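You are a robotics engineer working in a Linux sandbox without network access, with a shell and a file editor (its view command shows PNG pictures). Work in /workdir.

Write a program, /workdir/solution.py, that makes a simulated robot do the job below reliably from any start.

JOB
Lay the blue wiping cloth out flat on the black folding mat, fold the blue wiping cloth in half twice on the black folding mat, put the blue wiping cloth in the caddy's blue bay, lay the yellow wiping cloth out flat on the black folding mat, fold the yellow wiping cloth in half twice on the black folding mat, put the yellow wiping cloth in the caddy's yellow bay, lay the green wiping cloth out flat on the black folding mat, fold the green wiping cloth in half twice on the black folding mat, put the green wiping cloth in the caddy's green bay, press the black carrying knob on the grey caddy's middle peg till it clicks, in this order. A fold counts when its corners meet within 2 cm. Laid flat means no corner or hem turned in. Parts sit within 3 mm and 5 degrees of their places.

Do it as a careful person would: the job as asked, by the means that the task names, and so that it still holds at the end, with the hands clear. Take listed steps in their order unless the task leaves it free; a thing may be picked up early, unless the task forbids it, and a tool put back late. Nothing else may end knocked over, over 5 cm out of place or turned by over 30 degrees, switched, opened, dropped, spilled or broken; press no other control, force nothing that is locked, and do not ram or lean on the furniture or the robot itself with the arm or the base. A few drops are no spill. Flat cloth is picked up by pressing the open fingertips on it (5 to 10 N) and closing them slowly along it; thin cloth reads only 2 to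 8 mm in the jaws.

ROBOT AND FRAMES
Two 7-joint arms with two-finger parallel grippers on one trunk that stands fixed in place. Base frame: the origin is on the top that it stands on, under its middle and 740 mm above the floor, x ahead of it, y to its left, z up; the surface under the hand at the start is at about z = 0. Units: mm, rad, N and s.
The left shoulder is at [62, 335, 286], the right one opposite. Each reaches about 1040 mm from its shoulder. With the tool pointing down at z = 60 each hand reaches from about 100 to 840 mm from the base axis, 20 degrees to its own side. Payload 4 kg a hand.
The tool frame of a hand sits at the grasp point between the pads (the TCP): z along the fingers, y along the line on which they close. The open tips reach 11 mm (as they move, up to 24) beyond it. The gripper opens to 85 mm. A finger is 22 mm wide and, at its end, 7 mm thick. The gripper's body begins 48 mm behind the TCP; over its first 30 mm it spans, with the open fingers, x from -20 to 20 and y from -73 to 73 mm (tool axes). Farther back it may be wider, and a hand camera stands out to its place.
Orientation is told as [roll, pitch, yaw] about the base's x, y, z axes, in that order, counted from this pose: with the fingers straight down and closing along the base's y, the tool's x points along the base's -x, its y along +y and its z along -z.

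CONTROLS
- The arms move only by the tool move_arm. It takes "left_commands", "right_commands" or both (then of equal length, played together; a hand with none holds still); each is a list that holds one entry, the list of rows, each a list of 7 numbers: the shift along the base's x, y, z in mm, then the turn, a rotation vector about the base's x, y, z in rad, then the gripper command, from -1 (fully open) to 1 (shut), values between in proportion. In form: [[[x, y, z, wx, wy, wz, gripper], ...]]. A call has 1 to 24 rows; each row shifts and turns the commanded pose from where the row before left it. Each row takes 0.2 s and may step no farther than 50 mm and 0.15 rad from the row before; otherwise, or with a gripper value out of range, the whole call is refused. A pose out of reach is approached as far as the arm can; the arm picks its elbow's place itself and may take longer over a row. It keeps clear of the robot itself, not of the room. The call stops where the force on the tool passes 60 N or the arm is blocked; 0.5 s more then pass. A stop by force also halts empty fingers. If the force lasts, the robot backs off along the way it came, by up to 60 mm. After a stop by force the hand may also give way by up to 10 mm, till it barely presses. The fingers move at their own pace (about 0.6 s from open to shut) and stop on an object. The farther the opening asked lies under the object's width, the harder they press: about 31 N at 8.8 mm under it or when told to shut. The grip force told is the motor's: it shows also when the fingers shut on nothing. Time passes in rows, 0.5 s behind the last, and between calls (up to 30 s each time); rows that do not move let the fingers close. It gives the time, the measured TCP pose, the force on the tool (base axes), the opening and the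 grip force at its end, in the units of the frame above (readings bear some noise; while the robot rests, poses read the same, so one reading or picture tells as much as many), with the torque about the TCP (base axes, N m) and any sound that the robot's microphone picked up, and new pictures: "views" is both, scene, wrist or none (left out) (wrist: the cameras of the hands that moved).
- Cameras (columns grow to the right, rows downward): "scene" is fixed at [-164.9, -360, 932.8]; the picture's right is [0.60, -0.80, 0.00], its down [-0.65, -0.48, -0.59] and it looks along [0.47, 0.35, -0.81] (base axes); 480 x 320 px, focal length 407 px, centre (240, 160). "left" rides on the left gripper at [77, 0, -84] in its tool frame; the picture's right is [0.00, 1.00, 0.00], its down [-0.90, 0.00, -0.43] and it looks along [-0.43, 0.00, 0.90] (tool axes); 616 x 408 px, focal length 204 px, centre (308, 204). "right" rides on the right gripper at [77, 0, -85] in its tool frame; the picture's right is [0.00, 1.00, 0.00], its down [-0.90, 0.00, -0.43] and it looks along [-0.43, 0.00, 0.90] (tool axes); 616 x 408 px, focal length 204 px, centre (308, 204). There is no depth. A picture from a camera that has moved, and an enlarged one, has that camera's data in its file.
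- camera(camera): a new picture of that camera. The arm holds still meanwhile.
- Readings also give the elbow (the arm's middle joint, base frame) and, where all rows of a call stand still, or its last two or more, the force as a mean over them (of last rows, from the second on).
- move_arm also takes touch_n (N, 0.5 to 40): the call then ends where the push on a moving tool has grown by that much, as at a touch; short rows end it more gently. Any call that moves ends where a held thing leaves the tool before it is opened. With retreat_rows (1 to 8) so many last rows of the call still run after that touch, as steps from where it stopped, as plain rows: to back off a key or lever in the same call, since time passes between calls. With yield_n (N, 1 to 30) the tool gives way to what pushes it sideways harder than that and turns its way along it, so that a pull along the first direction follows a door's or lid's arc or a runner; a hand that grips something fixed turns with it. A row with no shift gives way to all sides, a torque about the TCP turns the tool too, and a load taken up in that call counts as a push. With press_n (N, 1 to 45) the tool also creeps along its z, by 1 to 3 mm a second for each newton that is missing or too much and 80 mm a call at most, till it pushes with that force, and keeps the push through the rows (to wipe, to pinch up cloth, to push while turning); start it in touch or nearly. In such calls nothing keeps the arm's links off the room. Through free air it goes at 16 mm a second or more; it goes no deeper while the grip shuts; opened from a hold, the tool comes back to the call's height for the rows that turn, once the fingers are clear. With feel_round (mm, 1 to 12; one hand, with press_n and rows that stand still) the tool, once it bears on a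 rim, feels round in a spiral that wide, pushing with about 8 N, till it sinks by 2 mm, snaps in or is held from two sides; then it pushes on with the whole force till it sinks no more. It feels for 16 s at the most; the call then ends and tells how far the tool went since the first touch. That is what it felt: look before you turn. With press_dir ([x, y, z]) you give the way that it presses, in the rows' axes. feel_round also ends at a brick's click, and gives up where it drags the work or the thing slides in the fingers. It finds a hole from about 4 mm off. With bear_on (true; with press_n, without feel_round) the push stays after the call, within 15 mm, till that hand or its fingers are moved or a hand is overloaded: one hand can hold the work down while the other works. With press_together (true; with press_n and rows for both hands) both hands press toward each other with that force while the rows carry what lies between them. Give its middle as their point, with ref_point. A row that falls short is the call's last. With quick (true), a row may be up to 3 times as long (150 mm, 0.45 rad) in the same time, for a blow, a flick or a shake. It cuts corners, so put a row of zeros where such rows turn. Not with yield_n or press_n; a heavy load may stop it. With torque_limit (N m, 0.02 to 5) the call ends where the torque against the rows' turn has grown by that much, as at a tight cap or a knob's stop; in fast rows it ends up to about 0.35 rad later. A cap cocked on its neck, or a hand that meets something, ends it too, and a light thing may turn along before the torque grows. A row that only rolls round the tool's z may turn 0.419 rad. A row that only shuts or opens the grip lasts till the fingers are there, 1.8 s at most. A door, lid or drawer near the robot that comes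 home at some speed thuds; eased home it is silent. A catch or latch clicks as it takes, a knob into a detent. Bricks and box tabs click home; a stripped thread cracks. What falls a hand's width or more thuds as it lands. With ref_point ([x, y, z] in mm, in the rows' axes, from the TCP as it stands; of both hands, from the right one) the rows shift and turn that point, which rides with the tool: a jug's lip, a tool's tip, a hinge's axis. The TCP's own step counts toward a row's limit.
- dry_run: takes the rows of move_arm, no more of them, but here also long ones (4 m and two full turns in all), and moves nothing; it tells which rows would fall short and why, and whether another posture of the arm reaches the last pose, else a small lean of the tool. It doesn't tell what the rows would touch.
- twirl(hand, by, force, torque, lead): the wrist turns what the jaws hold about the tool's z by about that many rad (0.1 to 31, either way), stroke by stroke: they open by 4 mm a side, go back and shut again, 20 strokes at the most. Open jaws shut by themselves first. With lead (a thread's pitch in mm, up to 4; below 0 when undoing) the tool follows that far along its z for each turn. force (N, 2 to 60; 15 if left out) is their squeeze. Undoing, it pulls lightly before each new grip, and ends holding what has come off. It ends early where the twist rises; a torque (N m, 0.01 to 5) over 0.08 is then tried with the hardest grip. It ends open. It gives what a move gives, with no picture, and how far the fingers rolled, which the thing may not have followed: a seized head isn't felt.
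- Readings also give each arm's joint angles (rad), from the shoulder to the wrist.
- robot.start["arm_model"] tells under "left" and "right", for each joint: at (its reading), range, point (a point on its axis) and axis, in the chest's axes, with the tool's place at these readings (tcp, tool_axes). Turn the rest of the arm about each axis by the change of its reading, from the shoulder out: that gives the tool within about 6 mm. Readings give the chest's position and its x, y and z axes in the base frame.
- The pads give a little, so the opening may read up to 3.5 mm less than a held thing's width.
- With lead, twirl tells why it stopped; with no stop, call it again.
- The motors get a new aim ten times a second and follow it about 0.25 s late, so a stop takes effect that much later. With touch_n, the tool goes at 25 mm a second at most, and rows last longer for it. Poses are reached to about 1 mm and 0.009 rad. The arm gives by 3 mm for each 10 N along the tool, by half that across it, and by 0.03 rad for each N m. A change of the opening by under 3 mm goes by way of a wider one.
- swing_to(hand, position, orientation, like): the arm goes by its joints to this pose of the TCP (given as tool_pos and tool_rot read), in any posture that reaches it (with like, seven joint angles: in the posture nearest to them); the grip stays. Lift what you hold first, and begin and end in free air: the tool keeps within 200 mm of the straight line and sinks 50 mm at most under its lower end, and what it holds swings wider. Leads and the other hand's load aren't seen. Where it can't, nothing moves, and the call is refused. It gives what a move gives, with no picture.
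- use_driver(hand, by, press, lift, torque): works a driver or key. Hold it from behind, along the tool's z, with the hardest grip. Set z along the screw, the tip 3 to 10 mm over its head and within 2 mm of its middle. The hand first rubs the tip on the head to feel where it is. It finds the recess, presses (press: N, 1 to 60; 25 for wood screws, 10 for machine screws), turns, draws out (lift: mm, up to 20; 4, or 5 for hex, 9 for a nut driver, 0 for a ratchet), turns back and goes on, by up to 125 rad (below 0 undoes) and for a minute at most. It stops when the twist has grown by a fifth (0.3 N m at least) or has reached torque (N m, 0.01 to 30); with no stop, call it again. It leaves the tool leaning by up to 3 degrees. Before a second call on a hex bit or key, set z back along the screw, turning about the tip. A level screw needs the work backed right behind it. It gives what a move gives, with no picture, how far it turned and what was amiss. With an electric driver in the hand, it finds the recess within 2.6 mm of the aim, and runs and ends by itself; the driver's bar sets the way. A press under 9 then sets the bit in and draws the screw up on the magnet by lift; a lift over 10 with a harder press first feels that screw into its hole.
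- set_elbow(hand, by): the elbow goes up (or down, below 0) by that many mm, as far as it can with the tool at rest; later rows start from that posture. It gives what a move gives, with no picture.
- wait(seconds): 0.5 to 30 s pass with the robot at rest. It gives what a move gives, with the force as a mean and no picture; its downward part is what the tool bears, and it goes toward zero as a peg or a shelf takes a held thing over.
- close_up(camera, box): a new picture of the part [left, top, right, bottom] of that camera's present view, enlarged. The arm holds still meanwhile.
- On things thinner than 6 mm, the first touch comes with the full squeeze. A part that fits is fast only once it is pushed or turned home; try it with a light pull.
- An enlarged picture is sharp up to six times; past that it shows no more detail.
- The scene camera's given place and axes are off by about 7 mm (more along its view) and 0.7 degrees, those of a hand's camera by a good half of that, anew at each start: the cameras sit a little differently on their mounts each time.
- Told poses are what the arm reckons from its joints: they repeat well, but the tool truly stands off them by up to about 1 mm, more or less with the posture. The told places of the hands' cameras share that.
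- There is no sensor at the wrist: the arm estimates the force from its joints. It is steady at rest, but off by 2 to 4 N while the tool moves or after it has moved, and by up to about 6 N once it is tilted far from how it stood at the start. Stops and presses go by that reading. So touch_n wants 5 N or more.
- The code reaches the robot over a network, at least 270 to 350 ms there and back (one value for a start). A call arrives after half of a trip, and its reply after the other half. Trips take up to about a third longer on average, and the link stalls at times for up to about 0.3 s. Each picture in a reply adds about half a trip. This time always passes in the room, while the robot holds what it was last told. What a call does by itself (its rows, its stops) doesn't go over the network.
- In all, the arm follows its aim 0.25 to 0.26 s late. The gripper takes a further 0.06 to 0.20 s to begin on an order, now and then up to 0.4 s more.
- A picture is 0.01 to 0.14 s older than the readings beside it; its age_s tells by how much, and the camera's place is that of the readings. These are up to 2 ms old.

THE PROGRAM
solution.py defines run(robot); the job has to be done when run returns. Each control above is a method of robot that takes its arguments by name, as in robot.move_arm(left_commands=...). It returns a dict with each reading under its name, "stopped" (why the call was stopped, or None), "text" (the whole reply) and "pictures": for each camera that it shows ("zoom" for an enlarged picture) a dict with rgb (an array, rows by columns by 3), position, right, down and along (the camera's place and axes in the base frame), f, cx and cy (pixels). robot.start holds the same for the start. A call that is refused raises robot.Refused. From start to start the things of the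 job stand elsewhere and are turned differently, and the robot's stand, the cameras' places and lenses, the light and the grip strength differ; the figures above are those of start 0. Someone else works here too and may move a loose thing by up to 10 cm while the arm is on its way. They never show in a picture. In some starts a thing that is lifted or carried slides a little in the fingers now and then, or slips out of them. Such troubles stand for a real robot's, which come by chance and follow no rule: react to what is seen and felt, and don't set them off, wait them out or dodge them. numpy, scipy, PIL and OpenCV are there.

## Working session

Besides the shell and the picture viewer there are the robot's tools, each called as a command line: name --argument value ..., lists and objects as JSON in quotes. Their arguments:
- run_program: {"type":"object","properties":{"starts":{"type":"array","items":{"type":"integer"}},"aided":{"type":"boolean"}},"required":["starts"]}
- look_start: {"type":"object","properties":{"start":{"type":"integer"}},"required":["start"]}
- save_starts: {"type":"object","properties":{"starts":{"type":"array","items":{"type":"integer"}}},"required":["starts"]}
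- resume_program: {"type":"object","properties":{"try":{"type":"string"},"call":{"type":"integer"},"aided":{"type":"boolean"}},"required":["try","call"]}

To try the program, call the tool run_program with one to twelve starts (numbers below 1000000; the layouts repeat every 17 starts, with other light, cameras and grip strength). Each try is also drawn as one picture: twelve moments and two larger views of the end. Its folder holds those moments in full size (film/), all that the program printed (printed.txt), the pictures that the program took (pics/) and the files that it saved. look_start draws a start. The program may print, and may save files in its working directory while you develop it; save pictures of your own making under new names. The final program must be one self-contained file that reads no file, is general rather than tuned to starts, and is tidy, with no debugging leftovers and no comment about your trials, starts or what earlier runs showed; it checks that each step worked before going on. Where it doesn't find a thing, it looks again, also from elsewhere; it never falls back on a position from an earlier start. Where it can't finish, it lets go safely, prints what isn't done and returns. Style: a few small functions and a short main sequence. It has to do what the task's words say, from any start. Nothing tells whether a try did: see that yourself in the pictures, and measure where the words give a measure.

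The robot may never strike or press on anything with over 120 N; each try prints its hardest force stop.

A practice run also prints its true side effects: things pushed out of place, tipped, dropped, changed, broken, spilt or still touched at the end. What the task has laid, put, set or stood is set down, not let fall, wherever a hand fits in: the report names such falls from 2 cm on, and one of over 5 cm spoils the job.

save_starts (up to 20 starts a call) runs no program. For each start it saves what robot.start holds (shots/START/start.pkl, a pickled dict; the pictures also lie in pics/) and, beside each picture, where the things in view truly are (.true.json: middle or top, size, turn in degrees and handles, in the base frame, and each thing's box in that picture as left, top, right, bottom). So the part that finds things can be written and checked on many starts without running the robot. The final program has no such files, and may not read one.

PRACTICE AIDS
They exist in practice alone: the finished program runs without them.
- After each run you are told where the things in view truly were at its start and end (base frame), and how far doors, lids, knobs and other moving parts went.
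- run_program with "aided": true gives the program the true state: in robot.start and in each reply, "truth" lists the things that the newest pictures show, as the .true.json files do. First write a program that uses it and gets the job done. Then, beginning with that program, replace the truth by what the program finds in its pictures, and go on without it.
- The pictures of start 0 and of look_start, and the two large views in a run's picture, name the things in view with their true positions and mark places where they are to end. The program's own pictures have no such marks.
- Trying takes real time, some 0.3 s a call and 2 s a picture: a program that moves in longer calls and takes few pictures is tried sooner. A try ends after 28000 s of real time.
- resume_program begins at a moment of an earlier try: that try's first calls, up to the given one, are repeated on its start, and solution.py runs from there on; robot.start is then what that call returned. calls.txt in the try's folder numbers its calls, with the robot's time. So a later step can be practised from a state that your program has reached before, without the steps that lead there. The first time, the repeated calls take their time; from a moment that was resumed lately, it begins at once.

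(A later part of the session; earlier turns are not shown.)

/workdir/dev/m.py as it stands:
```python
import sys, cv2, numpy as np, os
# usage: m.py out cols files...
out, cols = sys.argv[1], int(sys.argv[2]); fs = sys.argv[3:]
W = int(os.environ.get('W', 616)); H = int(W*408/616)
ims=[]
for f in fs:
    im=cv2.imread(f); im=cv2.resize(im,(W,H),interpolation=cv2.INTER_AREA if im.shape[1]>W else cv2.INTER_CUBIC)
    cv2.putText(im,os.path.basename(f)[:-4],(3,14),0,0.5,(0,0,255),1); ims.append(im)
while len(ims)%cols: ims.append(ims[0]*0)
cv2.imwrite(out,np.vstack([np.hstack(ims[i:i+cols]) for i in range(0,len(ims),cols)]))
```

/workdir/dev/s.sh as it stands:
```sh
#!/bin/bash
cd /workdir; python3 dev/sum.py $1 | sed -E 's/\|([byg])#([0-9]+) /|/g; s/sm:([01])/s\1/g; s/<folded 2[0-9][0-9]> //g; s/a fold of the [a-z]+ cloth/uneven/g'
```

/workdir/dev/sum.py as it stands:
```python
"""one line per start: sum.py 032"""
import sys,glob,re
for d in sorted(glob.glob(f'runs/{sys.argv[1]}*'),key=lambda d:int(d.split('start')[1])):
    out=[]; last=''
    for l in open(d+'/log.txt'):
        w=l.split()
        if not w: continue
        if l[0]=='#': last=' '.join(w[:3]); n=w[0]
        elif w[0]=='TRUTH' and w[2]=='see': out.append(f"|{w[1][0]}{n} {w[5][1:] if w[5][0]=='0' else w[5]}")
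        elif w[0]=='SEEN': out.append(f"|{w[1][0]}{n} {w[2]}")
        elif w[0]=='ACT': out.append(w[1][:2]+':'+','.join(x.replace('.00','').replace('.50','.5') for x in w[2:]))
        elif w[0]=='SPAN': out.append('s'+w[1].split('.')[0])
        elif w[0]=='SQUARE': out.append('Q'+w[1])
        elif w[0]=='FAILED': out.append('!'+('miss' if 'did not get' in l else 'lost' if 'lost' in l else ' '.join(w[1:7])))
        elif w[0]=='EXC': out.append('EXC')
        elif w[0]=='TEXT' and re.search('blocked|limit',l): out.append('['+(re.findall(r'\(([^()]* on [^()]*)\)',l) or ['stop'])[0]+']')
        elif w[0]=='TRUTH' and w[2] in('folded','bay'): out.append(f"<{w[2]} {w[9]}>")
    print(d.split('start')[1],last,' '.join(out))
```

```bash
cd /workdir; for d in runs/095*; do grep -h "RES \|EXC" $d/log.txt | sed "s/^ *RES/${d#*start}/" | cut -c1-170; done; dev/s.sh 095 | cut -c1-200
```

```text
14 slide 6 7 [320,-66,5]
14 b 72 46 0.48 [127,129] 0.98 sp 7 g 0.00 [0,0] FAIL nip
14 b 60 32 0.36 [128,129] 0.97 sp 7 g 10.00 [2,0] c 3.20 [-3,6] 20 up 17 dn 20 go 8 pat 8 [-7,-9] top 14
14 a 60 32 0.39 [127,131] 0.96 sp 8 g 0.00 [0,1] FAIL nip
23 slide 46 44 [309,-77,8]
28 slide 14 12 [315,-72,5]
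28 b 60 32 0.46 [130,134] 0.93 sp 12 g 3.20 [0,0] c 3.20 [-6,5] 15 green up 15 dn 23 go 20 pat 20 [-12,-2] top 23 end 20
31 slide 7 7 [320,-68,5]
31 a 60 32 0.49 [126,128] 0.98 sp 7 g 2.40 [8,0] c 3.10 [2,8] 21 up 21 dn 21 go 18 pat 18 [-4,-10] top 17
31 a 72 32 0.52 [128,127] 0.96 sp 18 g 2.40 [2,0] c 3.10 [-6,7] 24 up 24 dn 26 go 19 pat 19 [-8,-6] top 20
31 a 60 32 0.52 [127,129] 0.96 sp 19 g 2.40 [4,0] c 3.10 [-1,2] 23 yellow up 22 dn 23 go 20 pat 20 [-15,1] top 37 end 20
38 slide 32 32 [311,-69,5]
38 a 72 46 0.42 [128,131] 0.96 sp 32 g 0.00 [0,0] FAIL nip
38 a 60 46 0.48 [129,131] 0.96 sp 31 g 0.00 [-2,1] FAIL nip
38 b 72 32 0.41 [128,131] 0.96 sp 30 g 0.00 [0,2] FAIL nip
42 slide 11 10 [309,-70,5]
42 b 60 46 0.44 [129,128] 0.97 sp 10 g 3.90 [1,0] c 3.10 [-4,-1] 12 up 18 dn 12 go 12 pat 12 [-6,-11] top 16
42 a 60 32 0.52 [129,130] 0.95 sp 12 g 3.10 [0,0] c 3.10 [0,2] 14 yellow up 17 dn 25 go 12 pat 11 [-13,-5] top 23 end 11
8 slide 8 8 [318,-69,5]
8 a 72 32 0.48 [129,129] 0.96 sp 8 g 3.60 [10,0] c 3.10 [8,4] 23 up 23 dn 24 go 18 pat 15 [-13,-11] top 28
8 b 72 46 0.49 [113,133] 0.90 sp 15 g 0.00 [0,0] FAIL nip
6 #99 [401] t=274.6 |.32 li: s175 |.51 li: s130 |.71 li: s199 |.96 Q4 s1 |.99 Q4 fo:2 <folded 277>
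8 #174 [822] t=484.2 |.44 li: s137 |.71 li: s184 |.95 Q4 li: s203 |.96 Q3 li: s194 |.93 Q4 s1 |.97 Q3 sp:7,0.07 |.98 Q4 fo:2 <folded 251>
14 #184 [748] t=497.6 |.40 li: s125 |.77 Q3 li: s191 |.93 Q3 s1 |.98 Q3 un:1,-5,0 |.97 Q3 s1 |.97 Q3 to:1,-6,0 |.97 Q3 s1 |.98 Q4 fo:2 <folded 247>
23 #162 [711] t=461.6 |.32 li: s222 |.66 li: s191 |.96 Q3 li: s193 |.98 Q3 li: s204 |.93 li: s175 |.96 Q3 s1 |.95 Q4 s0 |.99 Q4 fo:2 <folded 258>
28 #190 [932] t=531.2 |.40 li: s182 |.69 li: s196 |.97 Q3 li: s191 |.93 Q3 li: s192 |.92 li: s185 |.94 Q3 s1 |.98 Q4 s0 |.99 Q4 fo:2 <folded 247>
31 #189 [1076] t=558.7 |.40 li: s131 |.73 li: s202 |.86 Q3 li: s191 |.98 Q4 s1 |1.00 Q4 fo:2 <folded 247>
38 #167 [632] t=459.1 |.40 li: s196 |.91 Q3 s1 |.88 Q4 s0 |.93 Q3 to:1,8,1 |.95 Q3 s1 |.96 Q3 li: s201 |.97 Q2 s0 |.99 Q4 fo:2 <folded 250>
42 #190 [970] t=513.4 |.44 li: s134 |.71 li: s141 |.88 Q2 li: s199 |.96 Q3 li: s191 |.95 Q3 s1 |.99 Q3 un:3,12,0 |.98 Q4 fo:2 <folded 245>
43 #158 [545] t=410.1 |.39 li: s193 |.83 Q4 li: s200 |.96 Q3 s0 |.97 Q4 s1 |1.00 Q4 s0 |1.00 Q4 li: s205 |.96 Q3 s0 |.98 Q4 s1 |1.00 Q4 s0 |1.00 Q4 li: s204 |.94 Q3 s1 |.98 Q3 to:3,10,1 |.97
44 #115 [435] t=323.8 |.41 li: s211 |.65 li: s190 |.93 li: s191 |.94 Q3 to:0,15,1 |.95 Q3 s1 |.98 Q4 s0 |.99 Q4 fo:2 <folded 240>
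```

```bash
cd /workdir && for s in 6 44 23 38; do echo == $s; grep -h "SQUARE\|PINCHED\|THICK\|TRUTH blue \(see\|up\|folded\)\|ACT fold" runs/095_start$s/log.txt | grep -B2 -A4 -m1 "ACT fold" | cut -c1-135; done; grep -h "SQUARE" runs/095_start43/log.txt | cut -c1-80 | sed -n 3,9p; W=400 python3 dev/m.py v/a.png 4 $(for s in 6 44 23 38; do ls runs/095_start$s/*see.jpg | tail -1; done; for s in 6 44 23 38; do ls runs/095_start$s/*fold.jpg | head -1; done; ls runs/095*/*_bay.jpg)
```

```text
== 6
   TRUTH blue see [[479,-211,9],[236,-207,3],[237,36,3],[480,31,5]] open 0.99 top 12 spread 345 c [358,-89,4] t 240
   SQUARE 4 [247,245,246,247] [345,351] [4.09,3.73,5.2,6.06] 1.00 0.06 dent 2.35 [[95,1,4,3],[87,1,1,3],[94,3,1,5],[86,1,-2,4]]
   ACT fold 2
   PINCHED [2,4.8] [43,5]
   TRUTH blue up [[228,-230,62],[205,-208,15],[202,33,12],[217,11,13]] open 0.16 top 135 spread 264 c [216,-95,78] t 265
   TRUTH blue folded [[350,-236,3],[280,-208,3],[275,31,3],[284,3,3]] open 0.56 top 23 spread 277 c [351,-96,5] t 274
== 44
   TRUTH blue see [[238,36,3],[479,31,17],[480,-211,3],[242,-208,6]] open 0.99 top 17 spread 345 c [361,-88,3] t 289
   SQUARE 4 [249,247,247,238] [344,350] [0.53,2.52,2.44,6.42] 1.01 0.07 dent 2.51 [[91,2,2,1],[91,2,1,2],[90,1,5,4],[105,3,4,9]]
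   ACT fold 2
   PINCHED [2,2] [27,30]
   TRUTH blue up [[211,39,27],[244,29,24],[211,-208,18],[199,-201,18]] open 0.16 top 134 spread 247 c [215,-87,75] t 314
   TRUTH blue folded [[280,37,3],[338,7,3],[288,-200,6],[284,-203,6]] open 0.48 top 31 spread 240 c [343,-85,7] t 323
== 23
   TRUTH blue see [[481,-214,6],[240,-200,10],[242,40,4],[486,34,3]] open 0.99 top 10 spread 348 c [363,-86,3] t 331
   SQUARE 4 [252,245,245,247] [346,354] [3,3.33,2.18,7.5] 1.01 0.05 dent 2.52 [[91,2,2,1],[93,2,1,1],[100,2,4,4],[85,2,-2,4]]
   ACT fold 2
   PINCHED [1.9,1.9] [41,42]
   TRUTH blue up [[233,-212,25],[190,-200,19],[204,34,12],[212,29,16]] open 0.15 top 134 spread 247 c [210,-88,74] t 356
   TRUTH blue folded [[308,-222,3],[276,-201,13],[279,35,7],[286,25,5]] open 0.51 top 28 spread 258 c [341,-91,5] t 364
== 38
   TRUTH blue see [[476,-209,3],[234,-204,3],[238,38,3],[481,34,3]] open 0.99 top 9 spread 343 c [357,-85,3] t 291
   SQUARE 4 [245,244,247,245] [347,347] [0.87,1.79,4.02,4.52] 1.00 0.07 dent 2.00 [[92,1,3,2],[88,2,3,1],[93,2,8,6],[90,1,-0,2]]
   ACT fold 2
   PINCHED [2.1,2.1] [23,29]
   TRUTH blue up [[220,-208,16],[203,-204,13],[202,41,15],[204,27,15]] open 0.12 top 135 spread 249 c [211,-83,70] t 316
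   TRUTH blue folded [[289,-213,3],[278,-208,3],[283,37,10],[292,8,18]] open 0.49 top 22 spread 250 c [337,-87,6] t 326
   SQUARE 4 [246,245,240,245] [354,337] [12,13,1,1] 1.01 0.07 dent 2.42 [[89,2,2
   SQUARE 4 [247,249,246,245] [352,346] [7.05,1.55,1.39,2.12] 1.02 0.08 dent 1.9
   SQUARE 4 [248,247,246,246] [352,346] [6.8,1.54,2.03,2.69] 1.02 0.07 dent 1.99
   SQUARE 3 [235,232,247,245] [339,339] [9,24,36,27] 0.99 0.10 dent 3.46 [[79,4,
   SQUARE 4 [245,249,244,247] [355,341] [15,12,1,1] 1.02 0.08 dent 2.00 [[89,2,1
   SQUARE 4 [248,249,248,247] [354,348] [6.92,1.54,3.25,0.95] 1.03 0.08 dent 1.5
   SQUARE 4 [248,248,248,246] [353,347] [5.83,1.54,3.67,0.7] 1.03 0.07 dent 2.00
```

View /workdir/v/a.png

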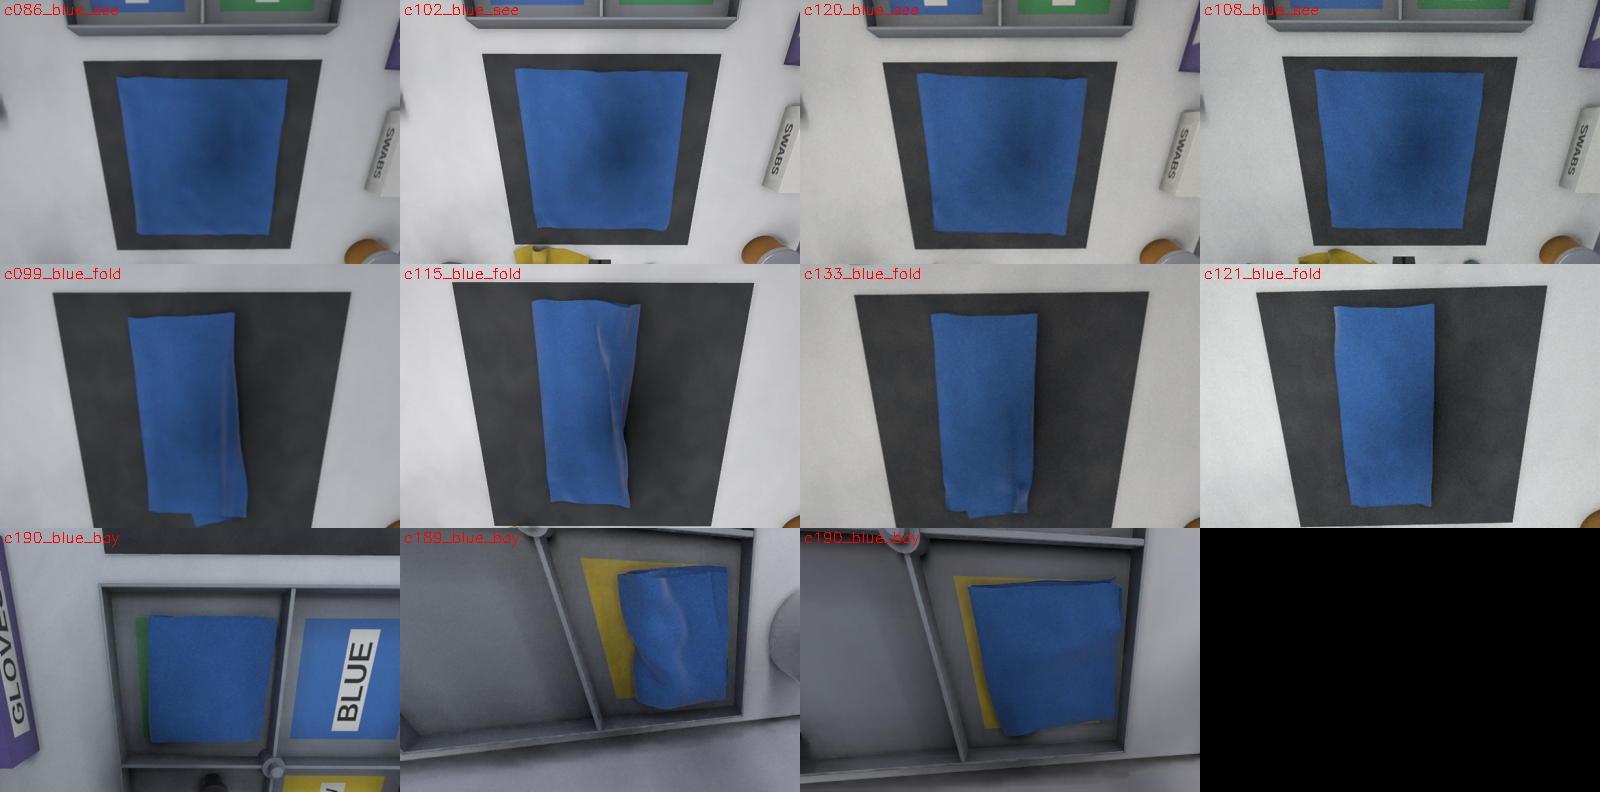

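```bash
cd /workdir && wc -l src/*.py dev/p.py && cat src/a_hands.py
```

```text
  206 src/a_hands.py
  208 src/b_see.py
  140 src/c_look.py
  347 src/d_cloth.py
  210 src/e_fold.py
   90 src/f_knob.py
   59 dev/p.py
 1260 total
"""Lays out, folds and stows three wiping cloths, then presses the carrying knob onto the caddy."""
import contextlib
import itertools
import re

import cv2
import numpy as np
from scipy.ndimage import gaussian_filter1d
from scipy.spatial.transform import Rotation

HANDS = ("left", "right")
SIGN = {"left": 1, "right": -1}
SHOULDER = {hand: np.array([62.0, 335.0 * SIGN[hand], 286.0]) for hand in HANDS}
TIP = 24.0  # from the grasp point to the shut fingertips
WRIST = 334.0  # from the fingertips to the wrist joint
NEAREST = 256.0  # how near the wrist can come to its shoulder
UPPER_ARM, FOREARM = 465.0, 350.0  # the left upper arm may not lean back
WRIST_LIMIT = 625.0, 298.0  # a wrist farther ahead or farther left brings the arm to a wall of the room
CAMERA = np.array([-77.0, 0.0, 109.0])  # a hand's camera from its fingertips, at yaw 0
CAMERA_AXES = np.array([[0, 1, 0], [0.903, 0, 0.43], [0.43, 0, -0.903]])
SIDE = 245.0  # of a cloth
FOLD_LINE = 385.0  # how far ahead a fold must lie for both hands to lean over it
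WALL = 38.0  # height of the caddy's walls
HUES = {"blue": (195, 240), "yellow": (40, 70), "green": (105, 165)}
X, Y = np.eye(2)
QUARTER = np.pi / 2


class Failed(Exception):
    """A step could not be done."""


class Missed(Failed):
    """The fingers did not get or keep their hold."""


class Stuck(Exception):
    """The arms keep meeting a force, so that it is not safe to go on."""


def length(vector):
    return np.linalg.norm(vector, axis=-1)


def unit(vector):
    return vector / max(length(vector), 1e-9)


def cross(a, b):
    return a[..., 0] * b[..., 1] - a[..., 1] * b[..., 0]


def across(vector):
    return np.array([-vector[1], vector[0]])


def bearing(vector):
    return np.arctan2(vector[1], vector[0])


def heading(angle):
    return np.array([np.cos(angle), np.sin(angle)])


# ---------------------------------------------------------------- moving
# A pose is [x, y, z of the fingertips, yaw, lean along x, lean along y, gap between the fingers].

def attitude(pose):
    return Rotation.from_rotvec([pose[5], -pose[4], 0]) * Rotation.from_euler("z", pose[3])


def behind(pose, distance):
    """The point on the tool's axis that far behind the fingertips."""
    return pose[:3] + attitude(pose).apply([0, 0, distance])


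def shortening(gap):
    """How much shorter the open fingers are than the shut ones."""
    return 13.5 * (gap / 85) ** 2.7


def within_reach(hand, pose):
    """The pose, leaning as far as it must to keep the arm off the room's walls and the wrist off the shoulder."""
    def cramped():
        wrist = behind(pose, WRIST) - SHOULDER[hand]
        return length(wrist) < NEAREST or (hand == "left" and length(wrist - (0, 0, UPPER_ARM)) < FOREARM)

    pose = pose.copy()
    while (behind(pose, WRIST)[:2] > WRIST_LIMIT).any():
        pose[4:6] += 0.005 * (behind(pose, WRIST)[:2] > WRIST_LIMIT)
    while cramped():
        pose[4:6] += 0.005 * unit((SHOULDER[hand] - behind(pose, WRIST))[:2])
    return pose


def wrist_turn(hand, place, yaw):
    """How far the wrist is from the start of its one full turn."""
    return SIGN[hand] * (yaw - bearing(place - SHOULDER[hand][:2])) % (2 * np.pi)


def wrist_yaw(hand, place, yaw):
    """The same yaw, counted within the wrist's one full turn."""
    return bearing(place - SHOULDER[hand][:2]) + SIGN[hand] * wrist_turn(hand, place, yaw)


class Hands:
    """Moves the hands through poses and takes pictures with their cameras."""

    def __init__(self, robot):
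        self.robot, self.reading, self.clicked, self.stops = robot, robot.start, False, 0
        self.aim = {hand: np.array([0, 0, 0, 0, 0, 0, 85.0]) for hand in HANDS}
        self.aim = {hand: self.measured(hand) for hand in HANDS}
        self.camera_error = {hand: np.zeros((2, 3)) for hand in HANDS}  # as it shows from afar, and more near by

    def measured(self, hand):
        turn = Rotation.from_euler("xyz", self.reading[hand + "_tool_rot"])
        axis = turn.apply([0, 0, -1])
        lean = unit(axis[:2]) * np.arccos(min(1.0, -axis[2]))
        yaw = (Rotation.from_rotvec([-lean[1], lean[0], 0]) * turn).as_rotvec()[2]
        yaw += 2 * np.pi * np.round((self.aim[hand][3] - yaw) / (2 * np.pi))
        return np.r_[self.reading[hand + "_tool_pos"] + TIP * axis, yaw, lean, self.aim[hand][6]]

    def place(self, hand):
        return self.aim[hand][:2].copy()

    def opening(self, hand):
        return self.reading[hand + "_opening"]

    def holding(self, which):
        return all(self.opening(hand) > 0.35 and self.reading[hand + "_finger_force"] > 0.45 for hand in which)

    def to(self, hand, place=None, z=None, yaw=None, lean=None, gap=None):
        """The hand's pose with some of its parts replaced."""
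        pose = self.aim[hand].copy()
        for part, value in ((slice(0, 2), place), (2, z), (3, yaw), (slice(4, 6), lean), (6, gap)):
            if value is not None:
                pose[part] = value
        return pose

    def move(self, paths, step=45.0, least=1, **options):
        """Takes each hand through its list of poses, in rows of at most step mm."""
        fast = step > 50
        tracks = {hand: [self.measured(hand)] for hand in paths}
        for goals in zip(*paths.values()):
            legs = np.array([goal - tracks[hand][-1] for hand, goal in zip(paths, goals)])
            turn = (abs(legs[:, 3]) + length(legs[:, 4:6])).max() / (0.3 if fast else 0.11)
            count = int(np.ceil(max(least, turn, length(legs[:, :3]).max() / step)))
            for hand, goal in zip(paths, goals):
                tracks[hand] += list(np.linspace(tracks[hand][-1], goal, count + 1)[1:])
        rows = {}
        for hand, track in tracks.items():
            track = track[:1] + [within_reach(hand, pose) for pose in track[1:]]
            rows[hand + "_commands"] = [
                np.r_[behind(b, TIP) - behind(a, TIP), (attitude(b) * attitude(a).inv()).as_rotvec(),
                      np.clip(1 - b[6] / 42.5, -1, 1)].tolist() for a, b in zip(track, track[1:])]
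        for first in range(0, len(track) - 1, 24):
            part = {name: [every[first:first + 24]] for name, every in rows.items()}
            self.reading = self.robot.move_arm(**part, **options, **({"quick": True} if fast else {}))
            self.clicked |= bool(re.search(r"heard:.*(snap|click)", self.reading["text"]))
            if self.reading["stopped"]:
                break
        arrived = True
        for hand in paths:
            self.aim[hand] = paths[hand][-1].copy()
            reached = self.measured(hand)[:3]
            if "press_n" in options or self.reading["stopped"] or length(reached - self.aim[hand][:3]) > 12:
                self.aim[hand][:3], arrived = reached, False
        if self.reading["stopped"] and not options and "left the tool" not in self.reading["stopped"]:
            self.aim.update({hand: self.measured(hand) for hand in paths})
            self.stops += 1
            raise (Failed if self.stops < 4 else Stuck)(f"a move was stopped: {self.reading['stopped']}")
        return arrived

    def swing(self, hand, place, z, yaw):
        """Goes there by the joints, with the elbow up."""
        like = [-SIGN[hand] * bearing(place - SHOULDER[hand][:2]), 0.4, 0, 1.6, 0, 1.2,
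                np.pi - wrist_turn(hand, place, yaw)]
        goal = self.to(hand, place, z, wrist_yaw(hand, place, yaw), lean=0)
        pose = within_reach(hand, goal)
        self.reading = self.robot.swing_to(hand=hand, position=behind(pose, TIP).tolist(),
                                           orientation=attitude(pose).as_euler("xyz").tolist(),
                                           like=[float(angle) for angle in like])
        self.aim[hand] = goal

    def travel(self, hand, place, z, yaw, gap=None, lean=0):
        """Takes a hand there, by its joints if it has far to turn or its elbow has sunk."""
        yaw, joints = wrist_yaw(hand, place, yaw), self.reading[hand + "_joint angles"]
        roll = abs(np.pi - wrist_turn(hand, place, yaw) - joints[6])
        sunk = abs(joints[4]) > 0.45 or abs(joints[2]) > 1.2 or (hand == "left" and joints[2] < -0.4)
        if max(abs(yaw - self.aim[hand][3]), roll - 0.8) > 1.2 or sunk:
            self.swing(hand, place, max(z, 150), yaw)
        goal = self.to(hand, place, z, yaw, lean, gap)
        if not np.allclose(goal, self.aim[hand]):
            self.move({hand: [goal]}, step=80 if max(place[1], self.aim[hand][1]) < 330 else 30)

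    def picture(self, hand, point, radius):
        """An enlarged picture of what lies within radius of a point."""
        pose = self.measured(hand)
        square = point + radius * np.array([[1, 1, 0], [1, -1, 0], [-1, 1, 0], [-1, -1, 0]])
        rays = (attitude(pose).inv().apply(square - pose[:3]) - CAMERA) @ CAMERA_AXES.T
        pixels = np.clip((308, 204) + 204 * rays[:, :2] / np.maximum(rays[:, 2:], 1), 0, (616, 408))
        box = [int(edge) for edge in np.r_[pixels.min(0), pixels.max(0)]]
        picture = dict(self.robot.close_up(camera=hand, box=box)["pictures"]["zoom"])
        error = (1, np.interp(pose[2], (80, 306), (1, 0))) @ self.camera_error[hand]
        picture["position"] = picture["position"] - attitude(pose).apply(error)
        return picture
```

```bash
cd /workdir && cat src/e_fold.py && cat dev/p.py
```

```text
# ---------------------------------------------------------------- folding and stowing

def see_folded(bench, colour, size):
    """The folded cloth, if it has the size that an even fold gives."""
    tag(colour + '_fold')  #D
    cloth = bench.see_cloth(colour, radius=160)
    box = cloth.box
    dbg('FOLDED', box.size, box.filled, box.angle, box.centre, cloth.spread * 100); tr('folded'); tag('')  #D
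    if abs(box.size - 5 - size).max() > 9 or box.filled < 0.92:
        raise Failed(f"a fold of the {colour} cloth is uneven")
    return cloth


def see_corner(hands, hand, colour, guess, outward):
    """The cloth's corner near a guess, as a hand sees it from where it is."""
    tag('corner')  #D
    plan = Plan(hands.picture(hand, np.r_[guess, 4], 45), guess, 45)
    tag('')  #D
    for ring in plan.outlines(plan.coloured(colour), 200):
        dbg('CORNER', ring[(ring @ outward).argmax()], guess); tr('corner')  #D
        return ring[(ring @ outward).argmax()]
    raise Failed(f"a corner of the {colour} cloth is not where it was")


def fold_once(hands, corners):
    """Lifts the cloth by both ends of a middle line, so that its halves hang together, and lays it down."""
    left, right = corners[:2].mean(0) - 2 * X, corners[2:].mean(0) - 2 * X
    along = unit(left - right)
    dbg('ACT fold 2')  #D
    hover(hands, {"left": (left - 22 * along, bearing(-along)), "right": (right + 22 * along, bearing(-along))}, 44)
    pinch(hands, HANDS)
    carry(hands, {hand: [hands.to(hand, hands.place(hand) + 2 * SIGN[hand] * along, z) for z in (20, 126)]
                  for hand in HANDS}, 15)
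    ahead = (FOLD_LINE - corners[:, 0].mean()) * X
    drape(hands, {hand: hands.place(hand) + ahead for hand in HANDS}, -across(along),
          [(170, 120), (120, 96), (66, 67), (23, 36), (0, 10)])
    let_go(hands, HANDS)


def jaw(hands, hand, place, z, lean, gap, yaw=None):
    """The pose of a leaning hand that has the tip of its lower finger there."""
    pose = hands.to(hand, place, z, yaw, lean, gap)
    tips = attitude(pose).apply([[0, side * gap / 2, shortening(gap)] for side in (1, -1)])
    pose[:3] -= tips[tips[:, 2].argmin()]
    return pose


def nip(hands, hand, edge, inward, tilt):
    """Scoops up a folded edge with one finger and shuts the other on it; tilting keeps thick layers from shearing."""
    hover(hands, {hand: (edge, closing_yaw(hand, edge, inward))}, 30, 0.3 * inward)
    for deeper, height, wide, low in ((0, 10, 30, 3.6), (5, 9, 44, 3), (10, 8, 44, 2.5), (15, 7, 44, 2)):
        course = ((-12, 25, wide, 0), (-12, low, wide, 0), (3, low, wide, 0), (3, low, wide, 0), (9, height, 26, 0.5),
                  (12, height + 1, 22, 1), (14, height, 0, 1), (14, height, 0, 1))
        hands.move({hand: [jaw(hands, hand, edge + (ahead + deeper) * inward, z, (0.3 + part * tilt) * inward, gap)
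                           for ahead, z, gap, part in course]}, least=3)
        dbg('GRIP', hands.opening(hand)); tr('grip')  #D
        if hands.holding([hand]):
            return
        let_go(hands, [hand], 30)
    raise Missed("the fingers did not get the fold")


def pat(hands, hand, places, z):
    """Presses the cloth down at these places with the shut fingers."""
    hands.move({hand: [hands.to(hand, place, z + up, lean=0, gap=0) for place in places for up in (50, 14, 0, 0, 50)]},
               least=2)


def clamp(hands, hand, cloth, colour, side, along, entry, place, facing=1):
    """Takes all layers of the cloth's right edge, which the other hand raises by its far end.

    The lower finger goes in under it, and slides along to its place; both are measured from the near end."""
    other = HANDS[hand == "left"]
    nipped, corner, lean = hands.place(other), cloth.farthest(-side - along) + 8 * side, 0.75 * along
    carry(hands, {other: [hands.to(other, nipped - 12 * side + 10 * along, 70, lean=-0.6 * side - 0.25 * along)]}, 15)
    hands.travel(hand, corner + 45 * facing * side - 30 * along, 70, bearing(facing * side), 60, lean)
    corner, yaw = see_corner(hands, hand, colour, corner, -side - along), hands.aim[hand][3]
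    entry, place = (corner + offset * side + 22 * along for offset in (entry, place))
    hands.move({hand: [jaw(hands, hand, entry - 40 * along, 11, lean, 60, yaw - 0.35 * SIGN[hand])]}, step=20)
    hands.move({hand: [jaw(hands, hand, entry, 11, lean, 60), jaw(hands, hand, place, 11, lean, 60, yaw)]}, step=8)
    tag('z'); hands.picture(hand, hands.measured(hand)[:3], 70) if V.get('pics') else 0; tag(''); tr('in')  #D
    hands.move({hand: [jaw(hands, hand, place, 11, lean, gap) for gap in (45, 30, 15, 0, 0)],
                other: [hands.to(other, nipped + (8 - 0.3 * z) * side + 8 * along, z) for z in (55, 42, 30, 20, 15)]},
               least=2)
    let_go(hands, [other], 30)
    hands.move({other: [hands.to(other, nipped + 80 * side + 80 * along, 160, lean=0)]})
    tag('z'); hands.picture(hand, hands.measured(hand)[:3], 70) if V.get('pics') else 0; tag('')  #D
    dbg('CLAMP', hands.opening(hand), hands.place(hand)); tr('clamp')  #D
    if not hands.holding([hand]):
        raise Missed("the fingers did not get round the layers")


def fold_again(hands, strip, colour):
    """Takes the strip's right end over onto its left end, corner on corner."""
    side, along = strip.box.axes
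    nip(hands, "left", strip.nearest(strip.farthest(side - along) + 22 * along), -side, 0)
    clamp(hands, "right", strip, colour, side, along, 56, 24)
    hands.travel("left", np.array([560.0, 280.0]), 200, QUARTER)
    carry(hands, {"right": [hands.to("right", hands.place("right") + ahead * along, z, lean=lean * along)
                            for ahead, z, lean in ((20, 55, 0.75), (72, 85, 0.5), (122, 80, 0.2), (168, 58, -0.2))]}, 15)
    end = see_corner(hands, "right", colour, strip.farthest(along - side), along - side) + 33 * side - 17 * along
    carry(hands, {"right": [hands.to("right", end - back * along, z, lean=lean * along)
                            for back, z, lean in ((30, 55, -0.2), (0, 14, -0.5))]}, 15)
    dbg('END', end); tr('end')  #D
    hands.move({"right": [hands.to("right", end + ahead * along, z, gap=20)
                          for ahead, z in ((0, 14), (25, 25), (40, 100))]}, least=3)
    tr('end')  #D
    pat(hands, "right", [end + 12 * along + aside * side for aside in (0, -22)], 7)


def stow(hands, bench, pack, colour, label):
    """Takes the folded cloth by both its far folds and draws it over a wall into its bay, which keeps the layers taut."""
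    side, along = pack.box.axes
    way, sideways = label.axes if bench.bays[colour][0] > 0 else label.axes[::-1]
    dbg('ACT stow')  #D
    hands.travel("left", pack.centre + 100 * side + 240 * along, 150, bearing(-along))
    nip(hands, "right", pack.farthest(side - along), unit(along - side), 0.6)
    clamp(hands, "left", pack, colour, -along, -side, 66, 58)
    carry(hands, {"left": [hands.to("left", hands.place("left") - back * side, z, lean=-lean * side)
                           for back, z, lean in ((25, 60, 0.75), (60, 120, 0.6), (80, 175, 0.4))]}, 15)
    park(hands, "right")
    middle = label.centre + 6 * way
    yaw = wrist_yaw("left", middle, label.angle - QUARTER * (1 + round(way[1])))
    course = [hands.to("left", middle + ahead * way, z, yaw, lean * way) for ahead, z, lean in
              ((104, 175, 0.7), (104, 135, 0.7), (50, 105, 0.7), (10, 72, 0.7), (-22, 36, 0.65), (-36, 12, 0.45))]
    carry(hands, {"left": course[:2]}, 20)
    tr('up')  #D
    carry(hands, {"left": course[2:]}, 12)
    let_go(hands, ["left"], 20)
    tr('laid')  #D
    pat(hands, "left", [middle - 54 * way, label.centre + 48 * (way + sideways)], 9)


def check_stowed(hands, colour, label):
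    """The folded cloth must cover the label, lettering and all, and stand out little beyond it."""
    tag(colour + '_bay')  #D
    plan = Plan(look(hands, "left", label.centre, 130, height=240, turned=1), label.centre, 130, z=10)
    mask = plan.coloured(colour)
    rings, covered = plan.outlines(mask, 5000), mask[label.holds(plan.points, -8)].mean()
    tr('bay'); tag('')  #D
    if rings: dbg('STOWED', Box(rings[0]).size, Box(rings[0]).filled, Box(rings[0]).centre - label.centre, covered, Cloth(plan, rings[0]).roughness(label.centre, 90))  #D
    if not (rings and covered > 0.97 and label.holds(rings[0], 22).all() and Box(rings[0]).size.max() < 142):
        raise Failed(f"the {colour} cloth does not lie folded in its bay")


def take_from_caddy(hands, bench, colour, chance):
    """Brings a cloth that lies badly in or on the caddy back to the mat."""
    park(hands, "right")
    for _ in range(5):
        tag(colour + '_back')  #D
        plan = Plan(look(hands, "left", bench.caddy, 200, turned=1), bench.caddy, 170, z=10)
        tag('')  #D
        mask, local = plan.coloured(colour), (plan.points - bench.caddy) @ bench.axes.T
        off_label = abs(local - bench.bays[colour]).max(2)
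        strays = mask & (off_label > 68)
        if strays.sum() < 900 and mask[off_label < 52].mean() < 0.93:
            return
        room = np.minimum(cv2.distanceTransform(np.uint8(mask), cv2.DIST_L2, 3), 22) ** 4 * (1 + 4 * strays)
        room = np.float64(room * (abs(abs(local) - 82) < (48, 60)).all(2)).ravel() + 1e-9
        place = chance.choice(plan.points.reshape(-1, 2), p=room / room.sum())
        try:
            hover(hands, {"left": (place, QUARTER)}, 44)
            hands.move({"left": [hands.to("left", z=5)]}, step=5, touch_n=6)
            pinch(hands, ["left"], hands.aim["left"][2])
            carry(hands, {"left": [hands.to("left", z=290), hands.to("left", bench.work - 100 * X, 290)]}, 30)
            drape(hands, {"left": bench.work + 60 * X}, X, [(213, 188), (76, 115), (0, 20)])
        except Failed:
            pass
        set_down(hands)


def fold_and_stow(hands, bench, colour, corners):
    """Folds the flat cloth and stows it; a step that misses is done again as long as the cloth lies evenly."""
    def second_fold():
        fold_again(hands, see_folded(bench, colour, (SIDE / 2, SIDE + 4)), colour)

    def into_bay():
        label = clear_bay(hands, bench, colour)
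        stow(hands, bench, see_folded(bench, colour, (SIDE / 2, SIDE / 2)), colour, label)
        check_stowed(hands, colour, label)

    fold_once(hands, corners)
    steps = [second_fold, into_bay]
    for _ in range(6):
        try:
            steps[0]()
            del steps[0]
        except Missed as trouble:
            dbg('FAILED', trouble)  #D
            set_down(hands)
        if not steps:
            return
    raise Failed(f"the fingers kept missing the {colour} cloth")


def put_away(hands, bench, colour, chance):
    """Lays one cloth flat, folds it and stows it, beginning anew if a step goes wrong."""
    for _ in range(V['tries']):
        try:
            corners = lay_flat(hands, bench, colour, chance)
            vary_fold()  #D
            return fold_and_stow(hands, bench, colour, corners)
        except (Failed, hands.robot.Refused) as trouble:
            dbg('FAILED', trouble)  #D
            reason = trouble
            set_down(hands)
            take_from_caddy(hands, bench, colour, chance)
    raise Failed(reason)
V['tmax']=400; V['colours']=['blue']; V['tries']=2; V['pics']=0
def press_knob_on(h,b): raise TimeoutError
def slide(hands, centre, turn, goal):
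    hover(hands, {"right": (centre, -2.1 - turn / 2)}, 70)
    hands.move({"right": [hands.to("right", z=z - shortening(70)) for z in (28, 8)]}, step=35, least=2)
    hands.move({"right": [hands.to("right"), hands.to("right", goal, yaw=hands.aim['right'][3] + turn)]}, step=8, least=4, press_n=6)
    hands.move({"right": [hands.to("right", z=110)]})
NIPS=dict(a=[(-14,25,56,.3),(-14,3.3,56,.3),(4,3.3,56,.3),(4,3.3,56,.3),(10,10,44,.6),(15,11,28,.9),(16,10,0,.9)],
 b=[(-14,25,56,.3),(-14,3.3,56,.3),(7,3.3,56,.3),(7,3.3,56,.3),(13,11,44,.65),(17,11,28,1),(28,11,28,1),(28,11,0,1)])
def lay_pack(hands,centre,way,yaw):
    middle=centre+(61-V['place'])*across(way)
    course = [hands.to("right", middle + ahead * way, z, yaw, lean * way) for ahead, z, lean in
              ((50,190,.45),(48,130,.45),(42,100,.5),(18,84,.6),(-10,58,.65),(-30,32,.6),(-39,12,.45))]
    carry(hands, {"right": course[:2]}, 20); yield 'up'
    carry(hands, {"right": course[2:]}, 12); yield 'dn'
    hands.move({"right": [hands.to("right", middle + ahead * way, z, lean=lean*way, gap=20) for ahead, z, lean in ((-39, 13, .45), (-50, 22, .2), (-56, 45, 0), (-56,110,0))]}, least=3); yield 'go'
    pat(hands, "right", [middle - 50 * way, centre - 50 * way + 48 * across(way)], 9); yield 'pat'
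def put_away(hands,bench,colour,chance):
    c=lay_flat(hands,bench,colour,chance); fold_once(hands,c); strip=see_folded(bench, colour, (SIDE / 2, SIDE + 4))
    def cs(): return np.array(true('blue')['own_corners'],float)
    top=cs()[:,1]<cs()[:,1].mean()
    def off(): return (cs()[top].mean(0)-cs()[~top].mean(0))[:2]
    def sp(): return int(np.linalg.norm(cs()[:,None]-cs(),axis=2).max())
    fold_again(hands,strip,colour); goal=np.array([315.,-70]); s0=sp()
    slide(hands,strip.box.centre+61*strip.box.axes[1],QUARTER+.5-strip.box.angle,goal); dbg('RES slide',s0,sp(),true('blue')['centre'])
    for trial in range(6):
        last=_ST['t']>440 or trial==2
        if last: bay=_pick('blue','yellow','yellow','green'); park(hands,'right'); label=bench.see_bay(bay, around(bench.caddy - 20 * Y, 70))
        tag('p'); pack=bench.see_cloth('blue',goal,radius=130); tag('')
        if length(pack.box.centre-goal)>18 or abs(pack.box.angle-.5)>.2:
            slide(hands,pack.box.centre,(.5-pack.box.angle+QUARTER/2)%QUARTER-QUARTER/2,goal); tag('p'); pack=bench.see_cloth('blue',goal,radius=130); tag('')
        side,along=pack.box.axes
        if sp()>32: break
        kind=_pick('a','b'); V['place']=_pick(32,46); V['entry']=_pick(60,72)
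        edge,inward=pack.nearest(pack.farthest(side-along)+22*along+10*side),-side
        o0=off(); out=['RES',kind,V['entry'],V['place'],pack.box.angle,pack.box.size,pack.box.filled,'sp',sp()]
        try:
            hands.travel("right", np.array([420.,-400]), 170, -2.6)
            course=NIPS[kind]; hand='left'
            hover(hands, {hand: (edge, closing_yaw(hand,edge,inward))}, course[0][2], 0.3 * inward)
            hands.move({hand: [jaw(hands, hand, edge + a * inward, z, l * inward, g) for a,z,g,l in course+course[-1:]]}, least=3)
            out+=['g',hands.opening(hand),off()-o0]
            if not hands.holding([hand]): raise Missed('nip')
            V['pics']=trial==0
            clamp(hands, "right", pack, colour, side, along, V['entry'], V['place'], -1)
            out+=['c',hands.opening('right'),off()-o0,sp()]
            hands.travel("left", np.array([470.,280]), 400, QUARTER)
            carry(hands, {"right": [hands.to("right", hands.place("right") + back * along, z, lean=lean * along) for back, z, lean in ((25, 60, 0.75), (60, 120, 0.6), (80, 190, 0.45))]}, 15)
            middle,way,yaw=goal,across(heading(.5)),.5-np.pi
            if last:
                middle,way,yaw=label.centre,label.axes[1],label.angle-np.pi
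                out+=[bay]
            for s in lay_pack(hands,middle,way,yaw): out+=[s,sp()]; tr(s)
            out+=[np.array(true('blue')['centre'][:2])-middle,'top',int(true('blue')['top_z'])]
            if last: park(hands,'right'); tag('blue_bay'); look(hands, "left", label.centre, 130, height=240, turned=1); out+=['end',sp()]
        except (Failed,hands.robot.Refused) as e:
            out+=['FAIL',str(e)[:120]]; set_down(hands)
        dbg(*[np.round(v).astype(int).tolist().__str__().replace(' ','') if isinstance(v,np.ndarray) else v for v in out])
        if last: break
```

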